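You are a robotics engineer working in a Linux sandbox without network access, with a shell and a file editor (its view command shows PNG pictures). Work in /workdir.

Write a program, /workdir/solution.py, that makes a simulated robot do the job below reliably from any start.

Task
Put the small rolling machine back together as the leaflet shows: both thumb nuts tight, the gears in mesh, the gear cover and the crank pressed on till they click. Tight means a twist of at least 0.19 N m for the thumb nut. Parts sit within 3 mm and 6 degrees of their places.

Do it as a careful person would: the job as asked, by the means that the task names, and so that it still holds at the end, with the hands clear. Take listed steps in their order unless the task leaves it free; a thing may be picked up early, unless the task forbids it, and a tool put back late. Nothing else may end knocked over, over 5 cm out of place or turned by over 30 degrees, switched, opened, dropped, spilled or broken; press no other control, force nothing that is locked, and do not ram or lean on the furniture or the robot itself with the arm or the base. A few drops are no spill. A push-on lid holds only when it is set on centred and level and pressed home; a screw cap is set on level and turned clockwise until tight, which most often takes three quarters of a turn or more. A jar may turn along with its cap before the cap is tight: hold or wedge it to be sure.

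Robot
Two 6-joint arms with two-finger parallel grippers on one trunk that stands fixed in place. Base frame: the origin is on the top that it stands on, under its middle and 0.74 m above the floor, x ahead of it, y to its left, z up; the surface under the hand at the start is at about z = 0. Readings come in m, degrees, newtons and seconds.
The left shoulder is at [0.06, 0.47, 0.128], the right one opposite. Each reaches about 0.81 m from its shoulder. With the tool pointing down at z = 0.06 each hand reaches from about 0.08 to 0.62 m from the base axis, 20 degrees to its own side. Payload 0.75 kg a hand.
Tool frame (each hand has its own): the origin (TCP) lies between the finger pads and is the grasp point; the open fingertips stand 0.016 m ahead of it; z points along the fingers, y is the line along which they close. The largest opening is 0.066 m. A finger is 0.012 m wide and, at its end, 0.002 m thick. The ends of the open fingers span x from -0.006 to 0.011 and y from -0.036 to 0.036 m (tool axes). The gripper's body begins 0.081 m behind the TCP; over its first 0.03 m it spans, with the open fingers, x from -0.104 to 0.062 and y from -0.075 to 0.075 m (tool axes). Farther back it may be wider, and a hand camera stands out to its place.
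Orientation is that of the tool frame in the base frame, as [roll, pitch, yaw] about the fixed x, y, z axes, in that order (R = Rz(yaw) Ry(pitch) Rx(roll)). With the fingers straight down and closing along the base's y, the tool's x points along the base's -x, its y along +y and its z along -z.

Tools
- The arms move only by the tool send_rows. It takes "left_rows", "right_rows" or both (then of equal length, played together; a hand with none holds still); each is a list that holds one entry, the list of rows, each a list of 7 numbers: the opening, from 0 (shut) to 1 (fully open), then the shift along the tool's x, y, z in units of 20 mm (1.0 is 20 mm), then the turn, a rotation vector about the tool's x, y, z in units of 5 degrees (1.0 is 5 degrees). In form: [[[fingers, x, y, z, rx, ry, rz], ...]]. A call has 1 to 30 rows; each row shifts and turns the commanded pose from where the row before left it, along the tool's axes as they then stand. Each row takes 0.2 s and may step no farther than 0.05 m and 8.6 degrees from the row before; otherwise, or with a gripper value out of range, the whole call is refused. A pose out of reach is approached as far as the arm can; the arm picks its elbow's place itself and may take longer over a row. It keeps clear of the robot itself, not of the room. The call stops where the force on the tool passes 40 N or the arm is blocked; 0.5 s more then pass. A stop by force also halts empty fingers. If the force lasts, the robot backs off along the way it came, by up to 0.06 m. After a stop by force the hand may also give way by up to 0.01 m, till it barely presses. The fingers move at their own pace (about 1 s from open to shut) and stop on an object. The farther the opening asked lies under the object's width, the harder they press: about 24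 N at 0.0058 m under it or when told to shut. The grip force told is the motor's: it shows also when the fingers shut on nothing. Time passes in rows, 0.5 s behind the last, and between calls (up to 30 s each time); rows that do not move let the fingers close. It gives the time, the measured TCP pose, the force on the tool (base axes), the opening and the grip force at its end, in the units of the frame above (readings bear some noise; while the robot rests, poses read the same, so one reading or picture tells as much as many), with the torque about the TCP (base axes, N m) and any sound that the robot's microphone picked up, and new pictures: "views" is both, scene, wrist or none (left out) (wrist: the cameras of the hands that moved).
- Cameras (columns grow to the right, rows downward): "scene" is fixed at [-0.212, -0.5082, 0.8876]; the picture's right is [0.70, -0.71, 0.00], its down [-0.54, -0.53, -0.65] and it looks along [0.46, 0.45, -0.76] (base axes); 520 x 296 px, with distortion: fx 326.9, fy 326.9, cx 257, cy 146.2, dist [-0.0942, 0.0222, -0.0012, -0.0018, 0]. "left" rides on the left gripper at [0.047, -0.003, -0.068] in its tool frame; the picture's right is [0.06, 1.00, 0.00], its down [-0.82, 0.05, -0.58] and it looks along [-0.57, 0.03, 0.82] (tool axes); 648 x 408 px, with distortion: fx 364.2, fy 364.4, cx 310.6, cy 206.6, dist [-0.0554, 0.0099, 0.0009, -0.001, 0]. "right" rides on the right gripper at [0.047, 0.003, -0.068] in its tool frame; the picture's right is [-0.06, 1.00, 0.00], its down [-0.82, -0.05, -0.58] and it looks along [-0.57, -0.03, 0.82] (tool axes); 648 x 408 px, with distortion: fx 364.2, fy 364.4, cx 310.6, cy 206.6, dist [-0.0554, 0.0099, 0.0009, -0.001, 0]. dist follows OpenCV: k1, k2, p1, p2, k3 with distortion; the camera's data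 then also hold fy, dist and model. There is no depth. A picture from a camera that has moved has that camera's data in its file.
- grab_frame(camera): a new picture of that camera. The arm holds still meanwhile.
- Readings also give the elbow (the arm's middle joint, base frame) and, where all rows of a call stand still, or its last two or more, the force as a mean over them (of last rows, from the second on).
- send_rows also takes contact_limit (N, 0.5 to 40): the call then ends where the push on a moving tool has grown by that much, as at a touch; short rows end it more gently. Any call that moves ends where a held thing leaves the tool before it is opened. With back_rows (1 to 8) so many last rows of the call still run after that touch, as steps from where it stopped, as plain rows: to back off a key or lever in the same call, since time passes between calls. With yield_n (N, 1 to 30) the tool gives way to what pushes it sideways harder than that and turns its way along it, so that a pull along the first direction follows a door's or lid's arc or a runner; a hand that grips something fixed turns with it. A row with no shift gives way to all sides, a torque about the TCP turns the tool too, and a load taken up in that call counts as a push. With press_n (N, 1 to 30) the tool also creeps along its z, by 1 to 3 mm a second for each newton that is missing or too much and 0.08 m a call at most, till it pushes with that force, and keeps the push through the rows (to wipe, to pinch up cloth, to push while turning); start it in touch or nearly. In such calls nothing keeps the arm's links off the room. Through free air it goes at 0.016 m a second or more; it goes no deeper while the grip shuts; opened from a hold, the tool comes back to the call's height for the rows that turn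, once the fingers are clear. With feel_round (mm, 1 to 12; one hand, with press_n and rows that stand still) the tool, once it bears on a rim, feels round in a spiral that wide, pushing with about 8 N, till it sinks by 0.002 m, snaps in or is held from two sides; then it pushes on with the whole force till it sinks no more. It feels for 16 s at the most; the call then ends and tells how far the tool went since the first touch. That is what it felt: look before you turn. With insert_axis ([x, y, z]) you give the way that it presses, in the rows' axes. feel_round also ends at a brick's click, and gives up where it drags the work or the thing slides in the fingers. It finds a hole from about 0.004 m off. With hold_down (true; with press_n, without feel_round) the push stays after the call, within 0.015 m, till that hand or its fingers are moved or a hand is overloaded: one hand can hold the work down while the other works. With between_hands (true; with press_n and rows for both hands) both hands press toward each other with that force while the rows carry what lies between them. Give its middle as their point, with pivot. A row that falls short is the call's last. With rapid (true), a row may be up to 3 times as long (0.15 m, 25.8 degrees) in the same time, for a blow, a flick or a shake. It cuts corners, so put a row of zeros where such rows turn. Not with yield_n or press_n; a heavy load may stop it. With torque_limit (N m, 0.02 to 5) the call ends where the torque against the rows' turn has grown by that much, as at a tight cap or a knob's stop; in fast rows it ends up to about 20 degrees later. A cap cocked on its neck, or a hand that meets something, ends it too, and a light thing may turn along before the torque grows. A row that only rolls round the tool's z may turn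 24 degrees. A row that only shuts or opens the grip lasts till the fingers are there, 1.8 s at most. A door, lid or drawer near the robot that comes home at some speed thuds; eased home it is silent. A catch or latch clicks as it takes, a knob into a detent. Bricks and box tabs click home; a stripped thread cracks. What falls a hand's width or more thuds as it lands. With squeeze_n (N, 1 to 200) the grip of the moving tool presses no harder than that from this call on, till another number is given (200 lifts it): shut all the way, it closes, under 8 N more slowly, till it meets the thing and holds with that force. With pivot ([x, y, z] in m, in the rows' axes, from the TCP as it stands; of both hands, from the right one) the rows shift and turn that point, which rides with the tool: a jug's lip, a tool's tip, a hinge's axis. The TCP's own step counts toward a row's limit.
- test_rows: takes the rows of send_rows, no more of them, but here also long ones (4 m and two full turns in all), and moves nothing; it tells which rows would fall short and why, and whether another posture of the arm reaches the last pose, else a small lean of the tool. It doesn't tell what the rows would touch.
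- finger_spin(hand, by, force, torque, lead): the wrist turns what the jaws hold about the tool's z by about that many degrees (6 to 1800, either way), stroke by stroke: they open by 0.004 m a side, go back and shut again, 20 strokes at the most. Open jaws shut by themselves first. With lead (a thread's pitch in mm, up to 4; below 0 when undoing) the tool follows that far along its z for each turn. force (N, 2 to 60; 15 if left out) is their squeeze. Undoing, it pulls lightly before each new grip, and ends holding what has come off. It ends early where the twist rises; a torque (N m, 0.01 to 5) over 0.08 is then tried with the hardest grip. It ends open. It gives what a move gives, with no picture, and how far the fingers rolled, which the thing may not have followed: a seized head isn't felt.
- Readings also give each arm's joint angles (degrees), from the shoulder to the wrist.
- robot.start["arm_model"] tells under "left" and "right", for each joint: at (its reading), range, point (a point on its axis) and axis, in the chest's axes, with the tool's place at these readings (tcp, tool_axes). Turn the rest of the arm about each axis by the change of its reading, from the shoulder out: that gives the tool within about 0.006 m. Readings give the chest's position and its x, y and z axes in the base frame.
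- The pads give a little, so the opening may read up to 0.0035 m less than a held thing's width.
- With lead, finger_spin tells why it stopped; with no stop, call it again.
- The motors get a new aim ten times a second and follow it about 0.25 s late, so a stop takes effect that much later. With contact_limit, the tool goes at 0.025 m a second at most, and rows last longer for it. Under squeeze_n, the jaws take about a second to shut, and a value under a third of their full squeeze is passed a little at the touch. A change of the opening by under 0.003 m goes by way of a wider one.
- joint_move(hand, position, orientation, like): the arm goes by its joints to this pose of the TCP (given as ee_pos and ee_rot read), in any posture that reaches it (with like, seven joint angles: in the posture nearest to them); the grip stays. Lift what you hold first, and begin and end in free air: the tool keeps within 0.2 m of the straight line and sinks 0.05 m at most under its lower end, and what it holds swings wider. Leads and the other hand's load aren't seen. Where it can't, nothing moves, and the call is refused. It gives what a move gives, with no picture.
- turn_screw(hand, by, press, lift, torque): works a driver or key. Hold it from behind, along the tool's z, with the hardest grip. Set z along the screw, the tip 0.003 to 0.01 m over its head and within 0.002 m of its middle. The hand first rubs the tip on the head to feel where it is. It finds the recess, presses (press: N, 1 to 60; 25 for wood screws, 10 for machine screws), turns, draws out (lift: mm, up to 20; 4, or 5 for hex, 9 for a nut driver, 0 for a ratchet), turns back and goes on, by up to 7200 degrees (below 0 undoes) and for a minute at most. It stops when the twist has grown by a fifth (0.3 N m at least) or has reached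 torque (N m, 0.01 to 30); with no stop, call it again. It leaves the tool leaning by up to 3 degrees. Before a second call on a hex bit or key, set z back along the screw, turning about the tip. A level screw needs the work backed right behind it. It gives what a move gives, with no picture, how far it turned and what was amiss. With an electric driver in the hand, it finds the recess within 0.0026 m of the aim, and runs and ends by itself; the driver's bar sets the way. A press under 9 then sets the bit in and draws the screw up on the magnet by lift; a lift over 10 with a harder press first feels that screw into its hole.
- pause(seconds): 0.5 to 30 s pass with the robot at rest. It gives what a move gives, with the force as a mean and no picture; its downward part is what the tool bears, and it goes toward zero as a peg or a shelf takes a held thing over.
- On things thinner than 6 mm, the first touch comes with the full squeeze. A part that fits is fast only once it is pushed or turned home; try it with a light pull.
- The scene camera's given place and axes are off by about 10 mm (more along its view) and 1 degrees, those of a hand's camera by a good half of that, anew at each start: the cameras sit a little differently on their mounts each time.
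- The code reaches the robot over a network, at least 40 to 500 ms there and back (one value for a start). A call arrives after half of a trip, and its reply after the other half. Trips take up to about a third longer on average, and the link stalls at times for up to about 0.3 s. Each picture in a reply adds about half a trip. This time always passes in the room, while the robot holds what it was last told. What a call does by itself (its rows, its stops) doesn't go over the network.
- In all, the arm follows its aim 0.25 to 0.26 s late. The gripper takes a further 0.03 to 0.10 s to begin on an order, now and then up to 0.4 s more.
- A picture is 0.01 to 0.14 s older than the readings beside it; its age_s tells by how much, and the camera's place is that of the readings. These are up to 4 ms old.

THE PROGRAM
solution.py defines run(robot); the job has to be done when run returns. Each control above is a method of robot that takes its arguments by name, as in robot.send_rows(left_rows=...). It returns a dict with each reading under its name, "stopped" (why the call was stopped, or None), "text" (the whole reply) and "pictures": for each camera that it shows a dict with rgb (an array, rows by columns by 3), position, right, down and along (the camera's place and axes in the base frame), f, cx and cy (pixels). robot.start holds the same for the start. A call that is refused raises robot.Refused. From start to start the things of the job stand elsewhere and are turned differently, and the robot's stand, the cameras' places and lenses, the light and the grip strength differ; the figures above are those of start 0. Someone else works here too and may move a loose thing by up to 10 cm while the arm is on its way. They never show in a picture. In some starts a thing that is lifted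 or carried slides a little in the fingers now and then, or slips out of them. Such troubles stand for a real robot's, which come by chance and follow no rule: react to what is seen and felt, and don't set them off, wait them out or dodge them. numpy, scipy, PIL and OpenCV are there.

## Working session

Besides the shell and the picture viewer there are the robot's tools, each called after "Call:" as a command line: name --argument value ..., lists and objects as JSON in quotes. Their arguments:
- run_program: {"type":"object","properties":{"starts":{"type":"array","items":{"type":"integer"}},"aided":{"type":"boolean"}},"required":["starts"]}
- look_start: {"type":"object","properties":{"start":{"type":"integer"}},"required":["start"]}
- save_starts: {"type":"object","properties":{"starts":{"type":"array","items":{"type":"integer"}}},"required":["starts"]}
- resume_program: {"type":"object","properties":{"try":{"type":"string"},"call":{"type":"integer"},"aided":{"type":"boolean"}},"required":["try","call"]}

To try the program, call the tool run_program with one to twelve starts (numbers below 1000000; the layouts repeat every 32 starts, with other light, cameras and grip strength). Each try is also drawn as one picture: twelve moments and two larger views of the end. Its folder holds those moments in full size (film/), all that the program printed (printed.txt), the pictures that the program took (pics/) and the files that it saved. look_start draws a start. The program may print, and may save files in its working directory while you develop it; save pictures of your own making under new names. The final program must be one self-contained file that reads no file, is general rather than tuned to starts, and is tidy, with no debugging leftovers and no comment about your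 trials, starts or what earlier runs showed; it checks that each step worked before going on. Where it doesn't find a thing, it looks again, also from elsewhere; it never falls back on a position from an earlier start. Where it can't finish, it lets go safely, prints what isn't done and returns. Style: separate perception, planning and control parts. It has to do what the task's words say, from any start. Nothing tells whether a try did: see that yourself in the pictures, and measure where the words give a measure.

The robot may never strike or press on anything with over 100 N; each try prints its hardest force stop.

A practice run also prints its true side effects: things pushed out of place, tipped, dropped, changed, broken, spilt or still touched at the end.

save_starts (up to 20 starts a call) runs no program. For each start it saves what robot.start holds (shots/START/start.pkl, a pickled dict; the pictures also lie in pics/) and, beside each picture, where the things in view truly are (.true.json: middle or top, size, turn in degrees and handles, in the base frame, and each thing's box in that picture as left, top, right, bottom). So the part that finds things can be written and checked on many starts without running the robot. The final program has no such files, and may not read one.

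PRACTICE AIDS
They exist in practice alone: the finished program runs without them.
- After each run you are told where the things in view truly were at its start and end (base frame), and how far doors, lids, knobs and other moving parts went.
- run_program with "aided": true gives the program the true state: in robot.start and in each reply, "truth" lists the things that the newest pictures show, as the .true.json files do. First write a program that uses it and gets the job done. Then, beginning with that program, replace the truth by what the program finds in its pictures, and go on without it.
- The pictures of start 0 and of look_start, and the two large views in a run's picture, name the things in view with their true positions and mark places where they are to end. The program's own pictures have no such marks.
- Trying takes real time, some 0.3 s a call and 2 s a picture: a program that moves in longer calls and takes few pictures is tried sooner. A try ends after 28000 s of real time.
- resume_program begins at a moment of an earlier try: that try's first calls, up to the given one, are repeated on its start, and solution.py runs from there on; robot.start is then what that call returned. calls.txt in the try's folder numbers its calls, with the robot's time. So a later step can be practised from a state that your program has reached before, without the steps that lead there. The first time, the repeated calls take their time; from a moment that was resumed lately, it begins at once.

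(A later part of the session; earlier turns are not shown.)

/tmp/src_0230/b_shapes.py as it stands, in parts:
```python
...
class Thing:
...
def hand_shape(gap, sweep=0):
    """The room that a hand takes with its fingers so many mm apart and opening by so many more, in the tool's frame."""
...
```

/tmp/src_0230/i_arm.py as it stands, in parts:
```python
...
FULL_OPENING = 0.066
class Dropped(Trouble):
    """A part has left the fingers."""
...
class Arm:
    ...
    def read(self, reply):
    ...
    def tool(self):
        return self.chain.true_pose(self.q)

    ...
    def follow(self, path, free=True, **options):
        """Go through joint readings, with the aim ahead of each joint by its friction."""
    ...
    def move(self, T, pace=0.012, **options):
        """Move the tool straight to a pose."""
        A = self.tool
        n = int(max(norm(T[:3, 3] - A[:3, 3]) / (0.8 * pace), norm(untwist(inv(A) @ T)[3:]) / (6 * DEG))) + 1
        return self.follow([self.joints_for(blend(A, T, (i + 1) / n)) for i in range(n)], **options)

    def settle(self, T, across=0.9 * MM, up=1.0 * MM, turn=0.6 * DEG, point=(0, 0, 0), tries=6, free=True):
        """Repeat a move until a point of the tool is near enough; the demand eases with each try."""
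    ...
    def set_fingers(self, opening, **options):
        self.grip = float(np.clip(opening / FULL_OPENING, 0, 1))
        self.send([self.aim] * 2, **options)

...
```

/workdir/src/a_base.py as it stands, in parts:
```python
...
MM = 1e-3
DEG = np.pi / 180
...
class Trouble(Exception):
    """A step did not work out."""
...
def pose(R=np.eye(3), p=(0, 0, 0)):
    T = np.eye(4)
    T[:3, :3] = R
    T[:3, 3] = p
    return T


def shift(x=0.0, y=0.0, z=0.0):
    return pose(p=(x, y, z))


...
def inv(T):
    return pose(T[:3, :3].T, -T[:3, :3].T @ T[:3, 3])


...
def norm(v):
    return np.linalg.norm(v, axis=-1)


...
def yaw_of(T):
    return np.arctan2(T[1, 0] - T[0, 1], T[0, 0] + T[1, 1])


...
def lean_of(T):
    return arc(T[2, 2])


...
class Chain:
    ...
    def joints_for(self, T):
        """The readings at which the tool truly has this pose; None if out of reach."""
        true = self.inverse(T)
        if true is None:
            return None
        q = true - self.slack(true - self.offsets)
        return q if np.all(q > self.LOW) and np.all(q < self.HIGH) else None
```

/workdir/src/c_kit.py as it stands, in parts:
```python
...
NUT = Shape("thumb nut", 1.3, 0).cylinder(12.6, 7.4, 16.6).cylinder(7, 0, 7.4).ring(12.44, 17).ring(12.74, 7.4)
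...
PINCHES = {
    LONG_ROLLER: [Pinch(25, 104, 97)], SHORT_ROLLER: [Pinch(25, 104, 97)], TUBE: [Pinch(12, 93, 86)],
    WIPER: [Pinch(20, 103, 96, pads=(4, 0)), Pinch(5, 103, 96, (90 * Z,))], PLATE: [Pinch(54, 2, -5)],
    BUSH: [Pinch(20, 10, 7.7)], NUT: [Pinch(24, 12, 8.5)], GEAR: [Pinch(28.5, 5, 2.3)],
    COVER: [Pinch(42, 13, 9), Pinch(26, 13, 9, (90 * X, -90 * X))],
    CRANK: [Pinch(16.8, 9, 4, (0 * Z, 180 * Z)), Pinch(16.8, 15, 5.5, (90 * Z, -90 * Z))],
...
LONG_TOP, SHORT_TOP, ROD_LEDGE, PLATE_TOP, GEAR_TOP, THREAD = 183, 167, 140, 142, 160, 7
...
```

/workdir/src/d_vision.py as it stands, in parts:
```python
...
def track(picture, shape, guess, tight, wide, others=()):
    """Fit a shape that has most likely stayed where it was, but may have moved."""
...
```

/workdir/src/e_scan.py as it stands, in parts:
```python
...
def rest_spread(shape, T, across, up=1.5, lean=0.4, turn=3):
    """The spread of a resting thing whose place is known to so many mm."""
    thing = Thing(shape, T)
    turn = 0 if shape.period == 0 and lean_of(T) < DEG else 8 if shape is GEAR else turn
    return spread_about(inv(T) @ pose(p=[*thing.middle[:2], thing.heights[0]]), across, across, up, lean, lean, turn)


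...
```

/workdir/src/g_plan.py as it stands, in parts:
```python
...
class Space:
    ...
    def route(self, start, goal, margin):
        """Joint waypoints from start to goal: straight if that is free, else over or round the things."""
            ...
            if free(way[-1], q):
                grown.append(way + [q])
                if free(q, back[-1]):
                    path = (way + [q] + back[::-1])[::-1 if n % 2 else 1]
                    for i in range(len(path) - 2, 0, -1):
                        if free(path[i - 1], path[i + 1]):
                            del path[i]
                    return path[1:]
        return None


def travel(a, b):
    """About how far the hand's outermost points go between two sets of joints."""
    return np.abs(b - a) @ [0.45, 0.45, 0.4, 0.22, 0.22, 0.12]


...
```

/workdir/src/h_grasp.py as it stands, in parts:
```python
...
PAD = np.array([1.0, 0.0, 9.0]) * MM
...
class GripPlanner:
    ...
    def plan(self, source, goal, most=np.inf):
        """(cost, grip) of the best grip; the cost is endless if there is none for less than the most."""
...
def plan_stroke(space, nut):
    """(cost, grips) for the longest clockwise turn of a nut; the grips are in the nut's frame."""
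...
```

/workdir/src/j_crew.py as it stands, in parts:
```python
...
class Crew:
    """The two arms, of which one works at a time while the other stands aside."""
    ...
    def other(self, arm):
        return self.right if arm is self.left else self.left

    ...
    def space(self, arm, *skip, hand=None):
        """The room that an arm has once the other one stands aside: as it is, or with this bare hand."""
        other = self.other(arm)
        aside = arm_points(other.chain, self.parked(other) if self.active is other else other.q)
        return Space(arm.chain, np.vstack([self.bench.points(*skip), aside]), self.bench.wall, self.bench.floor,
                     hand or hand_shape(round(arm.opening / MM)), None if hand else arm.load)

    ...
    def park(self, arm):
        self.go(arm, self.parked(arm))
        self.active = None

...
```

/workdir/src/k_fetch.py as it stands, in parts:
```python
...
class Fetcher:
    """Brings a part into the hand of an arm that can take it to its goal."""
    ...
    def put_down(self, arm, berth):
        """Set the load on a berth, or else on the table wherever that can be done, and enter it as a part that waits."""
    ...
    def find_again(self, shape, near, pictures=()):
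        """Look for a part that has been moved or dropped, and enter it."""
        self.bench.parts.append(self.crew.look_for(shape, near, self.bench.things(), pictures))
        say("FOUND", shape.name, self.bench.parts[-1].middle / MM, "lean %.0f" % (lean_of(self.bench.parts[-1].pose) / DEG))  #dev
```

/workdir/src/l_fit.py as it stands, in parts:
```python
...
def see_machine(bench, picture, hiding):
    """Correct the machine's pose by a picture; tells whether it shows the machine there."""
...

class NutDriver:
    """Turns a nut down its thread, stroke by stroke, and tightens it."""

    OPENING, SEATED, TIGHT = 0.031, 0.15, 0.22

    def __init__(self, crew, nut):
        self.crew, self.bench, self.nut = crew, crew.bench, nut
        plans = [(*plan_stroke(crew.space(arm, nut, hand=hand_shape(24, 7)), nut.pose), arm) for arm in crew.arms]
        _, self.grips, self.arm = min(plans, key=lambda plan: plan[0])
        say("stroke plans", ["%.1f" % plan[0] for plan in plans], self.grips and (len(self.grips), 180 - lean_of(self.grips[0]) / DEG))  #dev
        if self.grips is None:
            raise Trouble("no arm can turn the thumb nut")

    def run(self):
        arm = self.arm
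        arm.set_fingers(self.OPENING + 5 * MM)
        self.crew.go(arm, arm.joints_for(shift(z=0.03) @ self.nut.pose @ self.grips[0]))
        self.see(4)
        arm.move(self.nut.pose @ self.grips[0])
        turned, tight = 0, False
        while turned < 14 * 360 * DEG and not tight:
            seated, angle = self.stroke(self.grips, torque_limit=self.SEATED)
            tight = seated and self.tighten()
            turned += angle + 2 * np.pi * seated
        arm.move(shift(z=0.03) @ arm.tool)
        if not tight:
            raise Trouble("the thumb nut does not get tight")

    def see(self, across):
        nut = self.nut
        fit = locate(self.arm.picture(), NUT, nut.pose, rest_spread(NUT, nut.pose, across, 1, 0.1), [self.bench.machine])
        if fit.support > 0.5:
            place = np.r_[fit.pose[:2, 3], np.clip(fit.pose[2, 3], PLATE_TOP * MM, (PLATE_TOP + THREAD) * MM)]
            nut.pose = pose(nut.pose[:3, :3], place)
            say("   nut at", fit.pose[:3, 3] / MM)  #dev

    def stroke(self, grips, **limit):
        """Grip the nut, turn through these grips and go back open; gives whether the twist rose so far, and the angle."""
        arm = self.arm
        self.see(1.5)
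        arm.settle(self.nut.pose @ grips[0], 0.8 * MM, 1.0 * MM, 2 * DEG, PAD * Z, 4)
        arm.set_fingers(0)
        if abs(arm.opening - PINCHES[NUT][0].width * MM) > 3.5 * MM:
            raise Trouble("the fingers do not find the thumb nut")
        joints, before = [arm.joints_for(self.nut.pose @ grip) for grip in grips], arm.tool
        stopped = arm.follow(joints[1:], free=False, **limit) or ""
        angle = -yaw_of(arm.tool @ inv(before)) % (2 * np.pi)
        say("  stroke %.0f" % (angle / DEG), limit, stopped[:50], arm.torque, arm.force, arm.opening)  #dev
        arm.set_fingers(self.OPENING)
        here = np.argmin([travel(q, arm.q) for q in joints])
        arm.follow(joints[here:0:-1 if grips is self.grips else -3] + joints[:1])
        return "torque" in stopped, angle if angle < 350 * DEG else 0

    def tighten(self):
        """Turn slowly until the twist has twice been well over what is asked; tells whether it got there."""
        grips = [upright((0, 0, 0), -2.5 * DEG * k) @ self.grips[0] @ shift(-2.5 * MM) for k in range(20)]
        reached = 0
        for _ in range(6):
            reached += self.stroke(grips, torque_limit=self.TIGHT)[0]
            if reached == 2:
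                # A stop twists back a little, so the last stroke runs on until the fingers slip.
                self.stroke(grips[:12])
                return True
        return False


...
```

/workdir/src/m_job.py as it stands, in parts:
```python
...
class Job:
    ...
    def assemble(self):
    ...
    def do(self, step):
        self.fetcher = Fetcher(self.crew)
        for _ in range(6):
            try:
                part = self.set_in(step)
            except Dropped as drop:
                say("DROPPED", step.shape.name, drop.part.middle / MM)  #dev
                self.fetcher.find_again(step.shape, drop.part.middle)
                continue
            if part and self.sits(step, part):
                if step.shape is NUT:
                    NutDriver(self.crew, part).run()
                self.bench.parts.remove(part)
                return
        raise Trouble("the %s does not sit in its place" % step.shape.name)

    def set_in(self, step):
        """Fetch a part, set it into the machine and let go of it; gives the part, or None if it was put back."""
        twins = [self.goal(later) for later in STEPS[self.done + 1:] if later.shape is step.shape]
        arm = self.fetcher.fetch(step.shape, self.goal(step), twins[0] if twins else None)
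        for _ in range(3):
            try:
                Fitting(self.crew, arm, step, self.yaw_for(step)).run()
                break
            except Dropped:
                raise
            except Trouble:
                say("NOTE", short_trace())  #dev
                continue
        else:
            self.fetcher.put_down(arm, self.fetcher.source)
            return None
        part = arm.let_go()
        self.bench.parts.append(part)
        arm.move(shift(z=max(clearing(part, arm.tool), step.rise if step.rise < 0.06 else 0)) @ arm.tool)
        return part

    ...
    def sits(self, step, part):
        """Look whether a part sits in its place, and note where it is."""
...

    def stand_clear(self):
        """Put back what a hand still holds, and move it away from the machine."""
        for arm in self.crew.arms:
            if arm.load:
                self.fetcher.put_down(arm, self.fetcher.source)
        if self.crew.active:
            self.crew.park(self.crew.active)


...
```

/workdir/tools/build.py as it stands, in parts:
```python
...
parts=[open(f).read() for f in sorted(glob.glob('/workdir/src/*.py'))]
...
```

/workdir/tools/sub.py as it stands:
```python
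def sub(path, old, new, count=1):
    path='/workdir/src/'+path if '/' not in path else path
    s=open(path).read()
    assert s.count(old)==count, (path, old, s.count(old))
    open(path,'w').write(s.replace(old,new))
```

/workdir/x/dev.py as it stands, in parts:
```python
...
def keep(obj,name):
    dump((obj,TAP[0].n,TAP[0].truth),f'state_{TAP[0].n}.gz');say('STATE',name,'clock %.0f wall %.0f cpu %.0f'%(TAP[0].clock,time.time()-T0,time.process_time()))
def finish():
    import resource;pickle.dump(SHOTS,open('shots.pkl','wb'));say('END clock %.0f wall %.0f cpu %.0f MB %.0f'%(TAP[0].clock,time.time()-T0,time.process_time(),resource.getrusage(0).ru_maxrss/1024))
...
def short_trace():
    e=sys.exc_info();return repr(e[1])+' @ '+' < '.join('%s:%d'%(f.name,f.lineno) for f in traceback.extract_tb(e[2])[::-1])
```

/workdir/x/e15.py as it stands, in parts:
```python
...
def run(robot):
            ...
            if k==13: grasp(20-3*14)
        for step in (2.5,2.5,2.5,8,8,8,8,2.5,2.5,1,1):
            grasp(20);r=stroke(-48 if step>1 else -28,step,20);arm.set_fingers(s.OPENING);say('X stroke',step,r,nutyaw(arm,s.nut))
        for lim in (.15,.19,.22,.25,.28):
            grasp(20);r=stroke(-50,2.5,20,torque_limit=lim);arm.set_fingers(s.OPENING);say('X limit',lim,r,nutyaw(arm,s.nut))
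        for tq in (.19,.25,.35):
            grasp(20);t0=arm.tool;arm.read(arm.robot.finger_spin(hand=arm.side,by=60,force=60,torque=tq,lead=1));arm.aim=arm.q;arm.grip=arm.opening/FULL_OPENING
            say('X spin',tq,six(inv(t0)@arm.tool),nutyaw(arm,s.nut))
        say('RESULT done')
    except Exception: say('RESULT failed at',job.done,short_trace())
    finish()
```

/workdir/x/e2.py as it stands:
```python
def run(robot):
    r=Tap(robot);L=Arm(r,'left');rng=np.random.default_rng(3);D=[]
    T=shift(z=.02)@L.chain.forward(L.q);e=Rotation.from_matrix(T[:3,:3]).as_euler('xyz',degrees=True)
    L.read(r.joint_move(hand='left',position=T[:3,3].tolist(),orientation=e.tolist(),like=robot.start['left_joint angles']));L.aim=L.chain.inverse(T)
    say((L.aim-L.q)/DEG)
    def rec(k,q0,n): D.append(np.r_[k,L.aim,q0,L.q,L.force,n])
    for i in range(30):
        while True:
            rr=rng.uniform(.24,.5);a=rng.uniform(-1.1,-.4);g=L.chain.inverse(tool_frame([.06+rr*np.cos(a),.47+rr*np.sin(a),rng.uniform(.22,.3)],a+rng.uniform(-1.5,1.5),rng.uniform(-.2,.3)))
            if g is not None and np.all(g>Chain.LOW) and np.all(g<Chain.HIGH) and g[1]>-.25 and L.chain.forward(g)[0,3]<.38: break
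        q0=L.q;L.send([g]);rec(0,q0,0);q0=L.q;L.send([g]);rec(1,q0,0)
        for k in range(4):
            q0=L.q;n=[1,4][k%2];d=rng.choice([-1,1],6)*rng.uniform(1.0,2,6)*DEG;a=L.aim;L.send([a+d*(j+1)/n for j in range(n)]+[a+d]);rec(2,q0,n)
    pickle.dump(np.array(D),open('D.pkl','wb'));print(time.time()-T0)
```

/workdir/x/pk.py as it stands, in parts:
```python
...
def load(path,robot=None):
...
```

```bash
cd /workdir && for f in $(grep -l "left the tool\|DROPPED" runs/0[345]*/log.txt); do echo == $f; grep -B3 -A2 "left the tool\|DROPPED" $f | grep -v "confirm" | cut -c1-170 | head -8; done 2>/dev/null | head -120; grep -c "STATE step" runs/0[345]*/log.txt | awk -F: '$2>3{n++; s+=$2} END{print n" runs", s" steps"}'
```

```text
== runs/037_start5/log.txt
657 pick left brass gear tilt 12 [-0.19  0.17  0.06  0.01 -0.23  0.17] open 0.028 23.0 [-0.1 -0.1  4.3]
659    trk 122 see_load brass gear 0.59 96 [-0.3  0.3 -1.1 -0.  -0.6  0.2]
659 inspection [0. 0. 0.] doubt 0.08 n 252 cost 0.31
660    # send_rows stopped in row 10 (left hand): the held thing left the tool; the commanded pose is now the measured one
660 DROPPED brass gear [407.76 -74.13 188.16]
666 sweep left 0.505
668 sweep left 0.335
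== runs/040_start32/log.txt
775    loc 143 sees gear cover 0.98 128 [ 0.5 -0.1 -0.5 -0.2 -0.2 -0.1]
779 pick right gear cover tilt 0 [ 0.44  1.37  0.58 -0.23 -0.18 -0.27] open 0.0408 29.8 [ 0.2 -0.3  3.4]
781    trk 144 see_load gear cover 0.88 106 [ 0.3 -0.1  0.2 -0.1 -0.1 -0.5]
782    # send_rows stopped in row 14 (right hand): the held thing left the tool; the commanded pose is now the measured one
782 DROPPED gear cover [137.3    2.3   45.13]
788 retook aim [ 0.31 -1.37 -0.43  0.21  0.41  0.28] [ 0.33 -0.72 -0.35 -0.05  0.12  0.1 ]
789 sweep right 0.687
== runs/040_start36/log.txt
677   stroke 58 None [-0.05  0.01  0.16] [-1.9 -2.   1.9] 0.0224
680    loc 119 see thumb nut 0.76 107 [ 1.2  1.7 -0.7 -0.   0.   0. ]
680    nut at [186.58 114.43 141.3 ]
684    # send_rows stopped in row 14 (left hand): the held thing left the tool; the commanded pose is now the measured one
684   stroke 94 stopped in row 14 (left hand): the held thing left the tool; the commanded pose is now the measured one [-0.02 -0.01 -0.03] [ 0.3  0.2 -0.6] 0.0
687    loc 120 see thumb nut 0.74 96 [-3.7 -2.8 -1.5  0.   0.   0. ]
687    nut at [186.06 109.85 140.46]
== runs/040_start45/log.txt
277 pick left side plate tilt 18 [ 0.43 -0.26  0.75  0.    0.01  0.25] open 0.0533 32.6 [ 1.1 -1.5  5.6]
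279    trk 66 see_load side plate 0.93 121 [-0.8 -0.  -0.3  0.1  0.2  0.1]
279 inspection [ 0.03 49.97 25.  ] cost 5.14
281    # send_rows heard: thud | stopped in row 1 (left hand): the held thing left the tool; the commanded pose is now the measured one
281 DROPPED side plate [252.35 107.12 218.23]
287 retook aim [ 0.17 -1.33  0.32  0.23 -0.69  0.35] [ 0.21 -0.75  0.37  0.28 -0.22  0.12]
288 sweep left 0.685
== runs/044_start20/log.txt
116    loc 41 sees short roller 0.75 163 [-0.5 -1.1 -0.2 -1.   0.5  0.5]
119 pick left short roller tilt 0 [-0.13  0.07  0.68 -0.09  0.13  0.14] open 0.024 28.9 [-0.9 -0.8  4.8]
121    trk 42 see_load short roller 0.79 130 [ 0.4  0.8 -1.6  0.5 -0.3 -0. ]
122    # send_rows stopped in row 7 (left hand): the held thing left the tool; the commanded pose is now the measured one
122 NOTE Dropped('the short roller slipped out of the fingers') @ send:1573 < send:2482 < follow:1586 < run:2525
122 plans blue wiper ['1.1', 'inf']
== runs/046_start16/log.txt
140 pick left blue wiper tilt 18 [ 0.39  0.43 -0.48  0.08 -0.07 -0.12] open 0.0189 24.2 [0.6 0.1 0.6]
142    trk 44 see_load blue wiper 0.88 70 [ 0.6 -0.  -1.3 -0.1 -0.4  0.2]
142 inspection [ 35.47 -35.4   25.  ] cost 1.91
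143    # send_rows heard: thud | stopped in row 12 (left hand): the held thing left the tool; the commanded pose is now the measured one
143 DROPPED blue wiper [320.55 191.51 199.79]
149 retook aim [-0.4  -1.16  0.07  0.24 -0.33 -0.86] [-0.24 -0.65 -0.08 -0.22 -0.07 -0.12]
150 sweep left 0.659
== runs/048_start24/log.txt
765 pick left crank tilt -0 lean 0 [-1.2   1.25  1.18 -0.25 -0.31 -0.1 ] open 0.0165 32.9 [-1.  -0.3  2.2]
767    trk 130 see_load crank 0.87 52 [-0.4 -0.2 -1.   0.2  0.6  0.4]
767 inspection [0. 0. 0.] cost 0.83
768    # send_rows stopped in row 9 (left hand): the held thing left the tool; the commanded pose is now the measured one
768 DROPPED crank [284.57  90.29  98.63]
774 retook aim [-0.32 -2.42  1.06 -0.39 -1.2   0.39] [-0.19 -0.71  0.64 -0.28 -0.24  0.13]
775 sweep left 0.648
== runs/050_start28/log.txt
699    loc 134 sees brass gear 1.0 135 [ 1.9 -0.5 -0.5 -0.   0.1  0.4]
702    loc 135 sees brass gear 0.97 135 [ 0.1  0.1  0.5  0.3  0.  -0.1]
708 pick left brass gear tilt -24 lean 0 [-2.11  0.09 -0.44  0.1  -0.06 -0.1 ] open 0.0276 30.7 [-2.   5.5  0. ]
710    # send_rows stopped in row 1 (left hand): the held thing left the tool; the commanded pose is now the measured one
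710 DROPPED brass gear [ 216.6  -161.59   26.57]
716 retook aim [-0.25 -2.    0.98  0.2  -0.81 -0.01] [-0.23 -0.8   0.49 -0.08 -0.13 -0.05]
717 sweep left 0.497
== runs/050_start30/log.txt
716 pick left brass gear tilt 0 lean 0 [-0.26 -0.14 -0.37 -0.02  0.01  0.12] open 0.0274 33.2 [ 0.7 -1.1  4.9]
718    trk 129 see_load brass gear 0.7 118 [ 0.1 -0.1 -0.5  0.1  0.1  0.5]
718 inspection [0. 0. 0.] cost 0.89
719    # send_rows stopped in row 8 (left hand): the held thing left the tool; the commanded pose is now the measured one
719 DROPPED brass gear [216.86 121.08 174.43]
725 retook aim [-0.16 -0.53  0.28  0.07 -0.42  0.44] [-0.2  -0.48  0.12 -0.08  0.18  0.37]
726 sweep left 0.671
== runs/050_start31/log.txt
418 pick left thumb nut tilt 0 lean 0 [-0.67  0.62  0.32 -0.11 -0.14  0.  ] open 0.0236 33.0 [-1.3  1.4  3.8]
420    trk 80 see_load thumb nut 0.97 77 [ 0.4 -0.1 -0.7  0.   0.6  0. ]
420 inspection [0. 0. 0.] cost 0.59
421    # send_rows stopped in row 8 (left hand): the held thing left the tool; the commanded pose is now the measured one
421 DROPPED thumb nut [198.64  90.82 193.2 ]
427 retook aim [-0.34  0.43 -1.7  -0.38  0.37 -0.65] [-0.35  0.37 -0.86 -0.28  0.27 -0.11]
428 sweep left 0.678
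39 runs 493 steps
```

```bash
cd /workdir && cp -r src /tmp/src_0430 && cat > /tmp/ed.py <<'E'
exec(open('tools/sub.py').read())
s=open('src/l_fit.py').read()
a=s.index('class NutDriver:');b=s.index('    def tighten(self):')
s=s[:a]+'''class NutDriver:
    """Turns a nut down its thread, stroke by stroke, and tightens it."""

    OPENING, RISE, SEATED, TIGHT = 0.031, 0.03, 0.15, 0.22

    def __init__(self, crew, step, nut):
        self.crew, self.bench, self.step, self.nut = crew, crew.bench, step, nut
        plans = [(*plan_stroke(crew.space(arm, nut, hand=hand_shape(24, 7)), nut.pose), arm) for arm in crew.arms]
        _, self.grips, self.arm = min(plans, key=lambda plan: plan[0])
        say("stroke plans", ["%.1f" % plan[0] for plan in plans], self.grips and (len(self.grips), 180 - lean_of(self.grips[0]) / DEG))  #dev
        if self.grips is None:
            raise Trouble("no arm can turn the thumb nut")

    def run(self):
        arm = self.arm
        arm.set_fingers(self.OPENING + 5 * MM)
        self.crew.go(arm, arm.joints_for(shift(z=self.RISE) @ self.nut.pose @ self.grips[0]))
        turned, tight = 0, False
        try:
            while turned < 14 * 360 * DEG and not tight:
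                seated, angle = self.stroke(self.grips, torque_limit=self.SEATED)
                tight = seated and self.tighten()
                turned += max(angle, 30 * DEG) + 2 * np.pi * seated
        finally:
            self.look_from_above()
        if not tight:
            raise Trouble("the thumb nut does not get tight")

    def see(self, picture):
        nut = self.nut
        fit = track(picture, NUT, nut.pose, rest_spread(NUT, nut.pose, 1.5, 1, 0.1), rest_spread(NUT, nut.pose, 4, 1, 0.1),
                    [self.bench.machine])
        if fit.support > 0.5:
            place = np.r_[fit.pose[:2, 3], np.clip(fit.pose[2, 3], PLATE_TOP * MM, (PLATE_TOP + THREAD) * MM)]
            nut.pose = pose(nut.pose[:3, :3], place)
            say("   nut at", fit.pose[:3, 3] / MM)  #dev
        return fit.support > 0.5

    def look_from_above(self):
        """Lift the open fingers off the nut and measure anew: the twist may have turned the machine a little."""
        arm, nut = self.arm, self.nut
        arm.set_fingers(self.OPENING + 5 * MM)
        arm.move(shift(z=self.RISE + ((nut.pose @ self.grips[0]) - arm.tool)[2, 3]) @ arm.tool)
        picture = arm.picture()
        if see_machine(self.bench, picture, [nut]):
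            nut.pose = pose(nut.pose[:3, :3], [*(self.bench.machine.pose @ self.step.place())[:2, 3], nut.pose[2, 3]])
        self.see(picture)

    def take_hold(self, grip):
        """Shut the fingers on the nut; where it is not right between them, they come down on it anew."""
        arm = self.arm
        for attempt in range(4):
            if attempt or not self.see(arm.picture()) or norm((self.nut.pose @ grip - arm.tool)[:3, 3]) > 6 * MM:
                say("NOTE anew" if attempt or norm((self.nut.pose @ grip - arm.tool)[:3, 3]) < 0.02 else "anew", attempt, (self.nut.pose @ grip - arm.tool)[:3, 3] / MM)  #dev
                self.look_from_above()
                arm.move(shift(z=self.RISE / 2) @ self.nut.pose @ grip)
                arm.move(self.nut.pose @ grip)
                self.see(arm.picture())
            arm.settle(self.nut.pose @ grip, 0.8 * MM, 1.0 * MM, 2 * DEG, PAD * Z, 4)
            arm.set_fingers(0)
            if abs(arm.opening - PINCHES[NUT][0].width * MM) < 3.5 * MM:
                return
        raise Trouble("the fingers do not find the thumb nut")

    def stroke(self, grips, **limit):
        """Grip the nut, turn through these grips and go back open; gives whether the twist rose so far, and the angle."""
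        arm = self.arm
        self.take_hold(grips[0])
        joints, before = [arm.joints_for(self.nut.pose @ grip) for grip in grips], arm.tool
        stopped = arm.follow(joints[1:], free=False, **limit) or ""
        angle = -yaw_of(arm.tool @ inv(before)) % (2 * np.pi)
        say("  stroke %.0f" % (angle / DEG), limit, stopped[:50], arm.torque, arm.force, arm.opening)  #dev
        arm.set_fingers(self.OPENING)
        here = np.argmin([travel(q, arm.q) for q in joints])
        arm.follow(joints[here:0:-1 if grips is self.grips else -3] + joints[:1])
        return "torque" in stopped, angle if angle < 350 * DEG else 0

'''+s[b:]
open('src/l_fit.py','w').write(s)
sub('m_job.py','''        self.fetcher = Fetcher(self.crew)
        for _ in range(6):
            try:
                part = self.set_in(step)
            except Dropped as drop:
                say("DROPPED", step.shape.name, drop.part.middle / MM)  #dev
                self.fetcher.find_again(step.shape, drop.part.middle)
                continue
            if part and self.sits(step, part):
                if step.shape is NUT:
                    NutDriver(self.crew, part).run()
                self.bench.parts.remove(part)
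                return
        raise Trouble("the %s does not sit in its place" % step.shape.name)
''','''        part = self.seat(step)
        if step.shape is NUT:
            NutDriver(self.crew, step, part).run()
        self.bench.parts.remove(part)

    def seat(self, step):
        """Set a part in until it is seen to sit in its place; gives the part."""
        self.fetcher, setbacks = Fetcher(self.crew), 0
        for _ in range(8):
            try:
                self.put_back()
                part = self.set_in(step)
                if part and self.sits(step, part):
                    return part
            except Dropped as drop:
                say("DROPPED", step.shape.name, drop.part.middle / MM)  #dev
                self.fetcher.find_again(step.shape, drop.part.middle)
            except Trouble:
                say("NOTE setback", short_trace())  #dev
                setbacks += 1
                if setbacks == 3:
                    raise
        raise Trouble("the %s does not sit in its place" % step.shape.name)
''')
sub('m_job.py','''        else:
            self.fetcher.put_down(arm, self.fetcher.source)
            return None
''','''        else:
            return None
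''')
sub('m_job.py','gives the part, or None if it was put back."""','gives the part, or None if it would not go in."""')
sub('m_job.py','''    def stand_clear(self):
        """Put back what a hand still holds, and move it away from the machine."""
        for arm in self.crew.arms:
            if arm.load:
                self.fetcher.put_down(arm, self.fetcher.source)
        if self.crew.active:
''','''    def put_back(self):
        """Set down what a hand still holds."""
        for arm in self.crew.arms:
            if arm.load:
                self.fetcher.put_down(arm, self.fetcher.source)

    def stand_clear(self):
        self.put_back()
        if self.crew.active:
''')
E
python /tmp/ed.py
cat > x/drop.py <<'E'
# forced slips while a part is carried
import zlib
def forced(robot,steps,count,salt):
    rng=np.random.default_rng(zlib.crc32(repr((robot.start['left_joint angles'],robot.start['right_joint angles'],salt)).encode()))
    return {int(k):rng.uniform(.1,.9) for k in rng.choice(steps,count,replace=False)}
DROPS={};JOB=[None]
_go=Crew.go
def go(s,arm,q):
    if arm.load and JOB[0].done in DROPS:
        f=DROPS.pop(JOB[0].done)
        if s.active is s.other(arm): s.park(s.active)
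        s.active=arm;space=s.space(arm);route=space.route(arm.q,q,14*MM) or space.route(arm.q,q,5*MM)
        path=np.array([arm.q]+list(route));d=np.r_[0,np.cumsum([travel(a,b) for a,b in zip(path,path[1:])])]
        at=lambda t: np.array([np.interp(t*d[-1],d,path[:,j]) for j in range(6)])
        arm.follow([at(t) for t in np.linspace(0,f,8)[1:]]);load=arm.load;arm.load=None
        arm.grip=(arm.opening+6*MM)/FULL_OPENING;arm.follow([at(t) for t in np.linspace(f,min(f+.08,1),3)[1:]])
        arm.set_fingers(0);part=Thing(load.shape,arm.tool@load.pose);say('FORCED','%.2f'%f,part.middle/MM);arm.aim_known=False
        raise Dropped(part)
    return _go(s,arm,q)
Crew.go=go
class Enough(BaseException): pass
_do=Job.do
def do(s,step):
    if s.done>=STOP: raise Enough()
    return _do(s,step)
Job.do=do
def run(robot):
    if RESUME:
        job,n,truth=load(RESUME,Tap(robot));TAP[0].n=n
        for a in job.crew.arms: a.read(robot.start)
    else: job=Job(Tap(robot))
    JOB[0]=job;DROPS.update(forced(robot,*PLAN));say('PLAN',DROPS)
    try:
        job.assemble() if RESUME else job.run()
        say('RESULT done')
    except Enough: say('RESULT enough')
    except Exception:
        say('RESULT failed at',job.done,short_trace());keep(job,'failed')
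    try: job.stand_clear()
    except Exception: say('CLEAR',short_trace())
    finish()
RESUME=None
PLAN=(range(7),2,1);STOP=7
E
python tools/build.py && python tools/lint.py | grep -v "unused local"; python tools/build.py pk dev drop; cat src/g_plan.py
```

```text
2853 lines
unused globals ['run']
unused method Chain jacobian
2853 lines; over 120: [542, 960, 1043, 1087, 1148, 1358, 1554, 1583, 1690, 1693, 1698, 1713, 1757, 1778, 1817, 1824, 2203, 2213, 2319, 2354, 2356, 2392, 2415, 2419, 2629, 2662, 2804]
3017 lines


# ---------------------------------------------------------------------------
# Planning: free room, routes and views
# ---------------------------------------------------------------------------

DOWN = np.diag([-1.0, 1.0, -1.0])


def tool_frame(p, yaw, tilt=0.0):
    """A tool with level closing line; a tilt above 0 makes its camera look down more steeply."""
    return pose(rot(yaw * Z) @ DOWN @ rot(tilt * Y), p)


class Space:
    """The room that is free for an arm with a given hand and load."""

    FAR = 0.025

    def __init__(self, chain, points, wall, floor, hand, load):
        self.chain, self.hand, self.load = chain, hand, load
        self.points, self.wall, self.floor = points, wall, floor
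        self.tree = cKDTree(points)

    def with_hand(self, hand):
        """The same room for a bare hand of another shape."""
        space = copy.copy(self)
        space.hand, space.load = hand, None
        return space

    def body_gap(self, q):
        """The robot keeps its hand off its own body by the joints' readings, not by where the hand truly is."""
        T, gap = self.chain.forward(q), np.inf
        for body, foot in ((MAST, 0 * Z), (TURRET, self.chain.shoulder * [1, 1, 0])):
            if norm((T[:3, 3] - foot)[:2]) < 0.21 + body.bounds[1, 1]:
                gap = min(gap, self.hand.distance(apply(inv(T), body.skin + foot)).min(),
                          body.distance(apply(T, self.hand.corners) - foot).min())
        return gap

    def hand_gap(self, T):
        """The least distance of the hand and its load from the things."""
        gap = self.FAR
        for shape, place in [(self.hand, T)] + ([(self.load.shape, T @ self.load.pose)] if self.load else []):
            low, high = shape.bounds + [[-self.FAR], [self.FAR]]
            offsets = self.points - apply(place, (low + high) / 2)
            local = offsets[np.einsum("nk,nk->n", offsets, offsets) < norm(high - low) ** 2 / 4] @ place[:3, :3]
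            local = local[np.all(np.abs(local) < (high - low) / 2, 1)] + (low + high) / 2
            if len(local):
                gap = min(gap, shape.distance(local).min())
        return gap

    def line_gap(self, a, b):
        """The least distance of a line from the things."""
        return self.tree.query(np.linspace(a, b, int(norm(b - a) / 0.015) + 2), distance_upper_bound=0.08)[0].min()

    def gap(self, q, table=True):
        """The least distance of arm, hand and load from things, wall and table."""
        T, axes, joints = self.chain.links(q + self.chain.slack(q))
        corners = apply(T, self.hand.corners)
        body = corners[self.hand.corners[:, 2] < -0.015]
        if self.load:
            corners = np.vstack([corners, apply(T @ self.load.pose, self.load.shape.corners)])
        shoulder, _, elbow, wrist = joints[:4]
        crook = shoulder + rot(-0.195 * axes[1]) @ (elbow - shoulder)
        gaps = [self.hand_gap(T), (corners if table else body)[:, 2].min() - self.floor,
                self.body_gap(q) - 5 * MM, self.wall - corners[:, 1].max(),
                self.wall - max(crook[1] + 0.005 + 0.045 * abs(axes[1, 1]), wrist[1] + 0.03)]
        for a, b, radius in ((shoulder, crook, 0.035), (crook, elbow, 0.035), (elbow, wrist, 0.035)):
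            gaps.append(self.line_gap(a, b) - radius)
        return min(gaps)

    def sweep_is_free(self, a, b, margin, ends):
        """Whether a move by the joints keeps the margin; near the route's ends less will do."""
        n = int(travel(a, b) / 0.02) + 2
        for i in np.argsort(np.arange(1, n + 1) * 0.618 % 1):
            q = a + (b - a) * (i + 1) / n
            wanted = min([margin] + [gap - MM + 6 * margin * travel(q, end) for end, gap in ends])
            if self.gap(q) < wanted:
                return False
        return True

    def ways_out(self, q):
        """(cost, waypoints) of moves that lift the hand out from among the things."""
        T = self.chain.true_pose(q)
        inward = unit((self.chain.shoulder - T[:3, 3]) * [1, 1, 0])
        first = self.chain.joints_for(shift(z=0.03) @ T)
        ways = [(0.0, [q])]
        for rise, back in itertools.product((0.03, 0.08, 0.14, 0.22), (0.0, 0.06, -0.06)):
            top = self.chain.joints_for(pose(p=rise * Z + back * inward) @ T)
            if top is not None and np.abs(top - q).max() < 80 * DEG:
                ways.append((rise + abs(back), [q, top] if first is None or rise < 0.05 else [q, first, top]))
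        return ways

    def route(self, start, goal, margin):
        """Joint waypoints from start to goal: straight if that is free, else over or round the things."""
        ends = [(start, self.gap(start)), (goal, self.gap(goal))]
        known = {}

        def free(*path):
            for a, b in zip(path, path[1:]):
                key = (a.tobytes(), b.tobytes())
                if key not in known:
                    known[key] = self.sweep_is_free(a, b, margin, ends)
                if not known[key]:
                    return False
            return True

        outs, homes = self.ways_out(start), self.ways_out(goal)
        for (_, out), (_, home) in sorted(itertools.product(outs, homes), key=lambda p: p[0][0] + p[1][0])[:60]:
            if free(*out) and free(*home) and free(out[-1], home[-1]):
                return (out + home[::-1])[1:]
        trees = [[way for _, way in ways if free(*way)] for ways in (outs, homes)]
        rng = np.random.default_rng(0)
        for n in range(900):
            grown, other = trees[n % 2], trees[1 - n % 2]
            q = grown[rng.integers(len(grown))][-1] + rng.normal(size=6) * rng.choice([3, 8, 20]) * DEG
            q = np.clip(q + rng.uniform(0, 0.4) * (other[0][0] - q), Chain.LOW, Chain.HIGH)
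            way, back = (min(tree, key=lambda way: travel(way[-1], q)) for tree in (grown, other))
            if free(way[-1], q):
                grown.append(way + [q])
                if free(q, back[-1]):
                    path = (way + [q] + back[::-1])[::-1 if n % 2 else 1]
                    for i in range(len(path) - 2, 0, -1):
                        if free(path[i - 1], path[i + 1]):
                            del path[i]
                    return path[1:]
        return None


def travel(a, b):
    """About how far the hand's outermost points go between two sets of joints."""
    return np.abs(b - a) @ [0.45, 0.45, 0.4, 0.22, 0.22, 0.12]


def arm_points(chain, q):
    """An arm that stands still, as an obstacle for the other one."""
    T, _, (shoulder, _, elbow, wrist, *_) = chain.links(q + chain.slack(q))
    things = [Thing(ARM_HAND, T)]
    for a, b in ((shoulder, elbow), (elbow, wrist)):
        along = unit(b - a)
        across = unit(np.cross(along, [0.1, 0.2, 1.3]))
        things.append(Thing(ARM_LINK, pose(np.c_[across, np.cross(along, across), along], a)))
    return np.vstack([thing.skin for thing in things])


def strain(q):
    """A cost that grows as joints near their limits and the wrist twists."""
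    room = np.minimum(q - Chain.LOW, Chain.HIGH - q)
    return np.sum(np.maximum(0, 1 - room / (12 * DEG)) ** 2) + 0.15 * q[3] ** 2 + 0.05 * q[5] ** 2


def view_joints(chain, mount, target, distance, bearing, slant, roll):
    """Joints that show a target a little above the picture's middle, clear of the fingers.

    The camera stands at a slant off the vertical, on a bearing counted from that of the shoulder.
    """
    bearing += yaw_to(chain.shoulder - target)
    towards = -np.array([np.sin(slant) * np.cos(bearing), np.sin(slant) * np.sin(bearing), np.cos(slant)])
    eye = target - distance * towards
    right = unit(np.cross(rot((yaw_to(eye - chain.shoulder) + roll) * Z)[:, 0], towards))
    R = np.c_[right, np.cross(towards, right), towards] @ rot(-14 * DEG * X)
    return chain.joints_for(pose(R, eye) @ inv(mount))


def plan_view(space, screens, mount, target, distance, bearing, slant):
    """Joints for a view of a target past the screens, as near to the wished one as may be; None if there are none."""
    changes = itertools.product((0, 0.03, 0.06, 0.1, 0.16), (0, 0.4, -0.4, 1.2, -1.2, np.pi), (0, -0.25, 0.25, 0.5),
                                (0, 0.6, -0.6, 1.2, -1.2, 2, -2, 3))
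    best, least = None, np.inf
    for cost, (farther, aside, lower, roll) in sorted((np.abs(c) @ [8, 0.7, 2, 0.2], c) for c in changes):
        if cost > least:
            break
        q = view_joints(space.chain, mount, target, distance + farther, bearing + aside, slant + lower, roll)
        if q is None or cost + strain(q) > least or space.gap(q) < 18 * MM:
            continue
        eye = (space.chain.true_pose(q) @ mount)[:3, 3]
        if not any(thing.hides(target + 0.01 * np.array([X, Y, -X, -Y]), eye).any() for thing in screens):
            best, least = q, cost + strain(q)
    return best


class Coverage:
    """Chooses views that show what has not been looked at, the likeliest places first."""

    def __init__(self, cells, weights, arms):
        self.cells, self.weights = cells, weights / weights.sum()
        self.views = []
        targets = sheet_of(np.arange(-0.04, 0.62, 0.11), np.arange(-0.44, 0.6, 0.11)).reshape(-1, 3)
        angles = (0, 0, 0), (0, 0.55, 0), (np.pi, 0.4, 0), (1.6, 0.45, 0), (-1.6, 0.45, 0), (0, 0.1, 1.5), (0, 0.1, -1.5)
        for arm, target, view in itertools.product(arms, targets, angles):
            q = view_joints(arm.chain, arm.mount, target, 0.35 + 0.06 * view[1], *view)
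            if q is not None and strain(q) < 1:
                self.views.append((arm, q, self.shown(arm.preview(q))))

    def shown(self, picture):
        return picture.shows(self.cells) & (norm(self.cells - picture.pose[:3, 3]) < 0.45)

    def add(self, picture, things):
        shown = self.shown(picture)
        for thing in things:
            shown[shown] &= ~thing.hides(self.cells[shown], picture.pose[:3, 3])
        self.weights[shown] *= 0.2

    def next_view(self, active):
        """(gain, arm, joints) of the best view that is left, which is then spent."""
        gains = [self.weights[shown].sum() * (1 if arm is active else 0.5) / (1 + travel(arm.q, q))
                 for arm, q, shown in self.views]
        arm, q, shown = self.views.pop(np.argmax(gains))
        return self.weights[shown].sum(), arm, q
```

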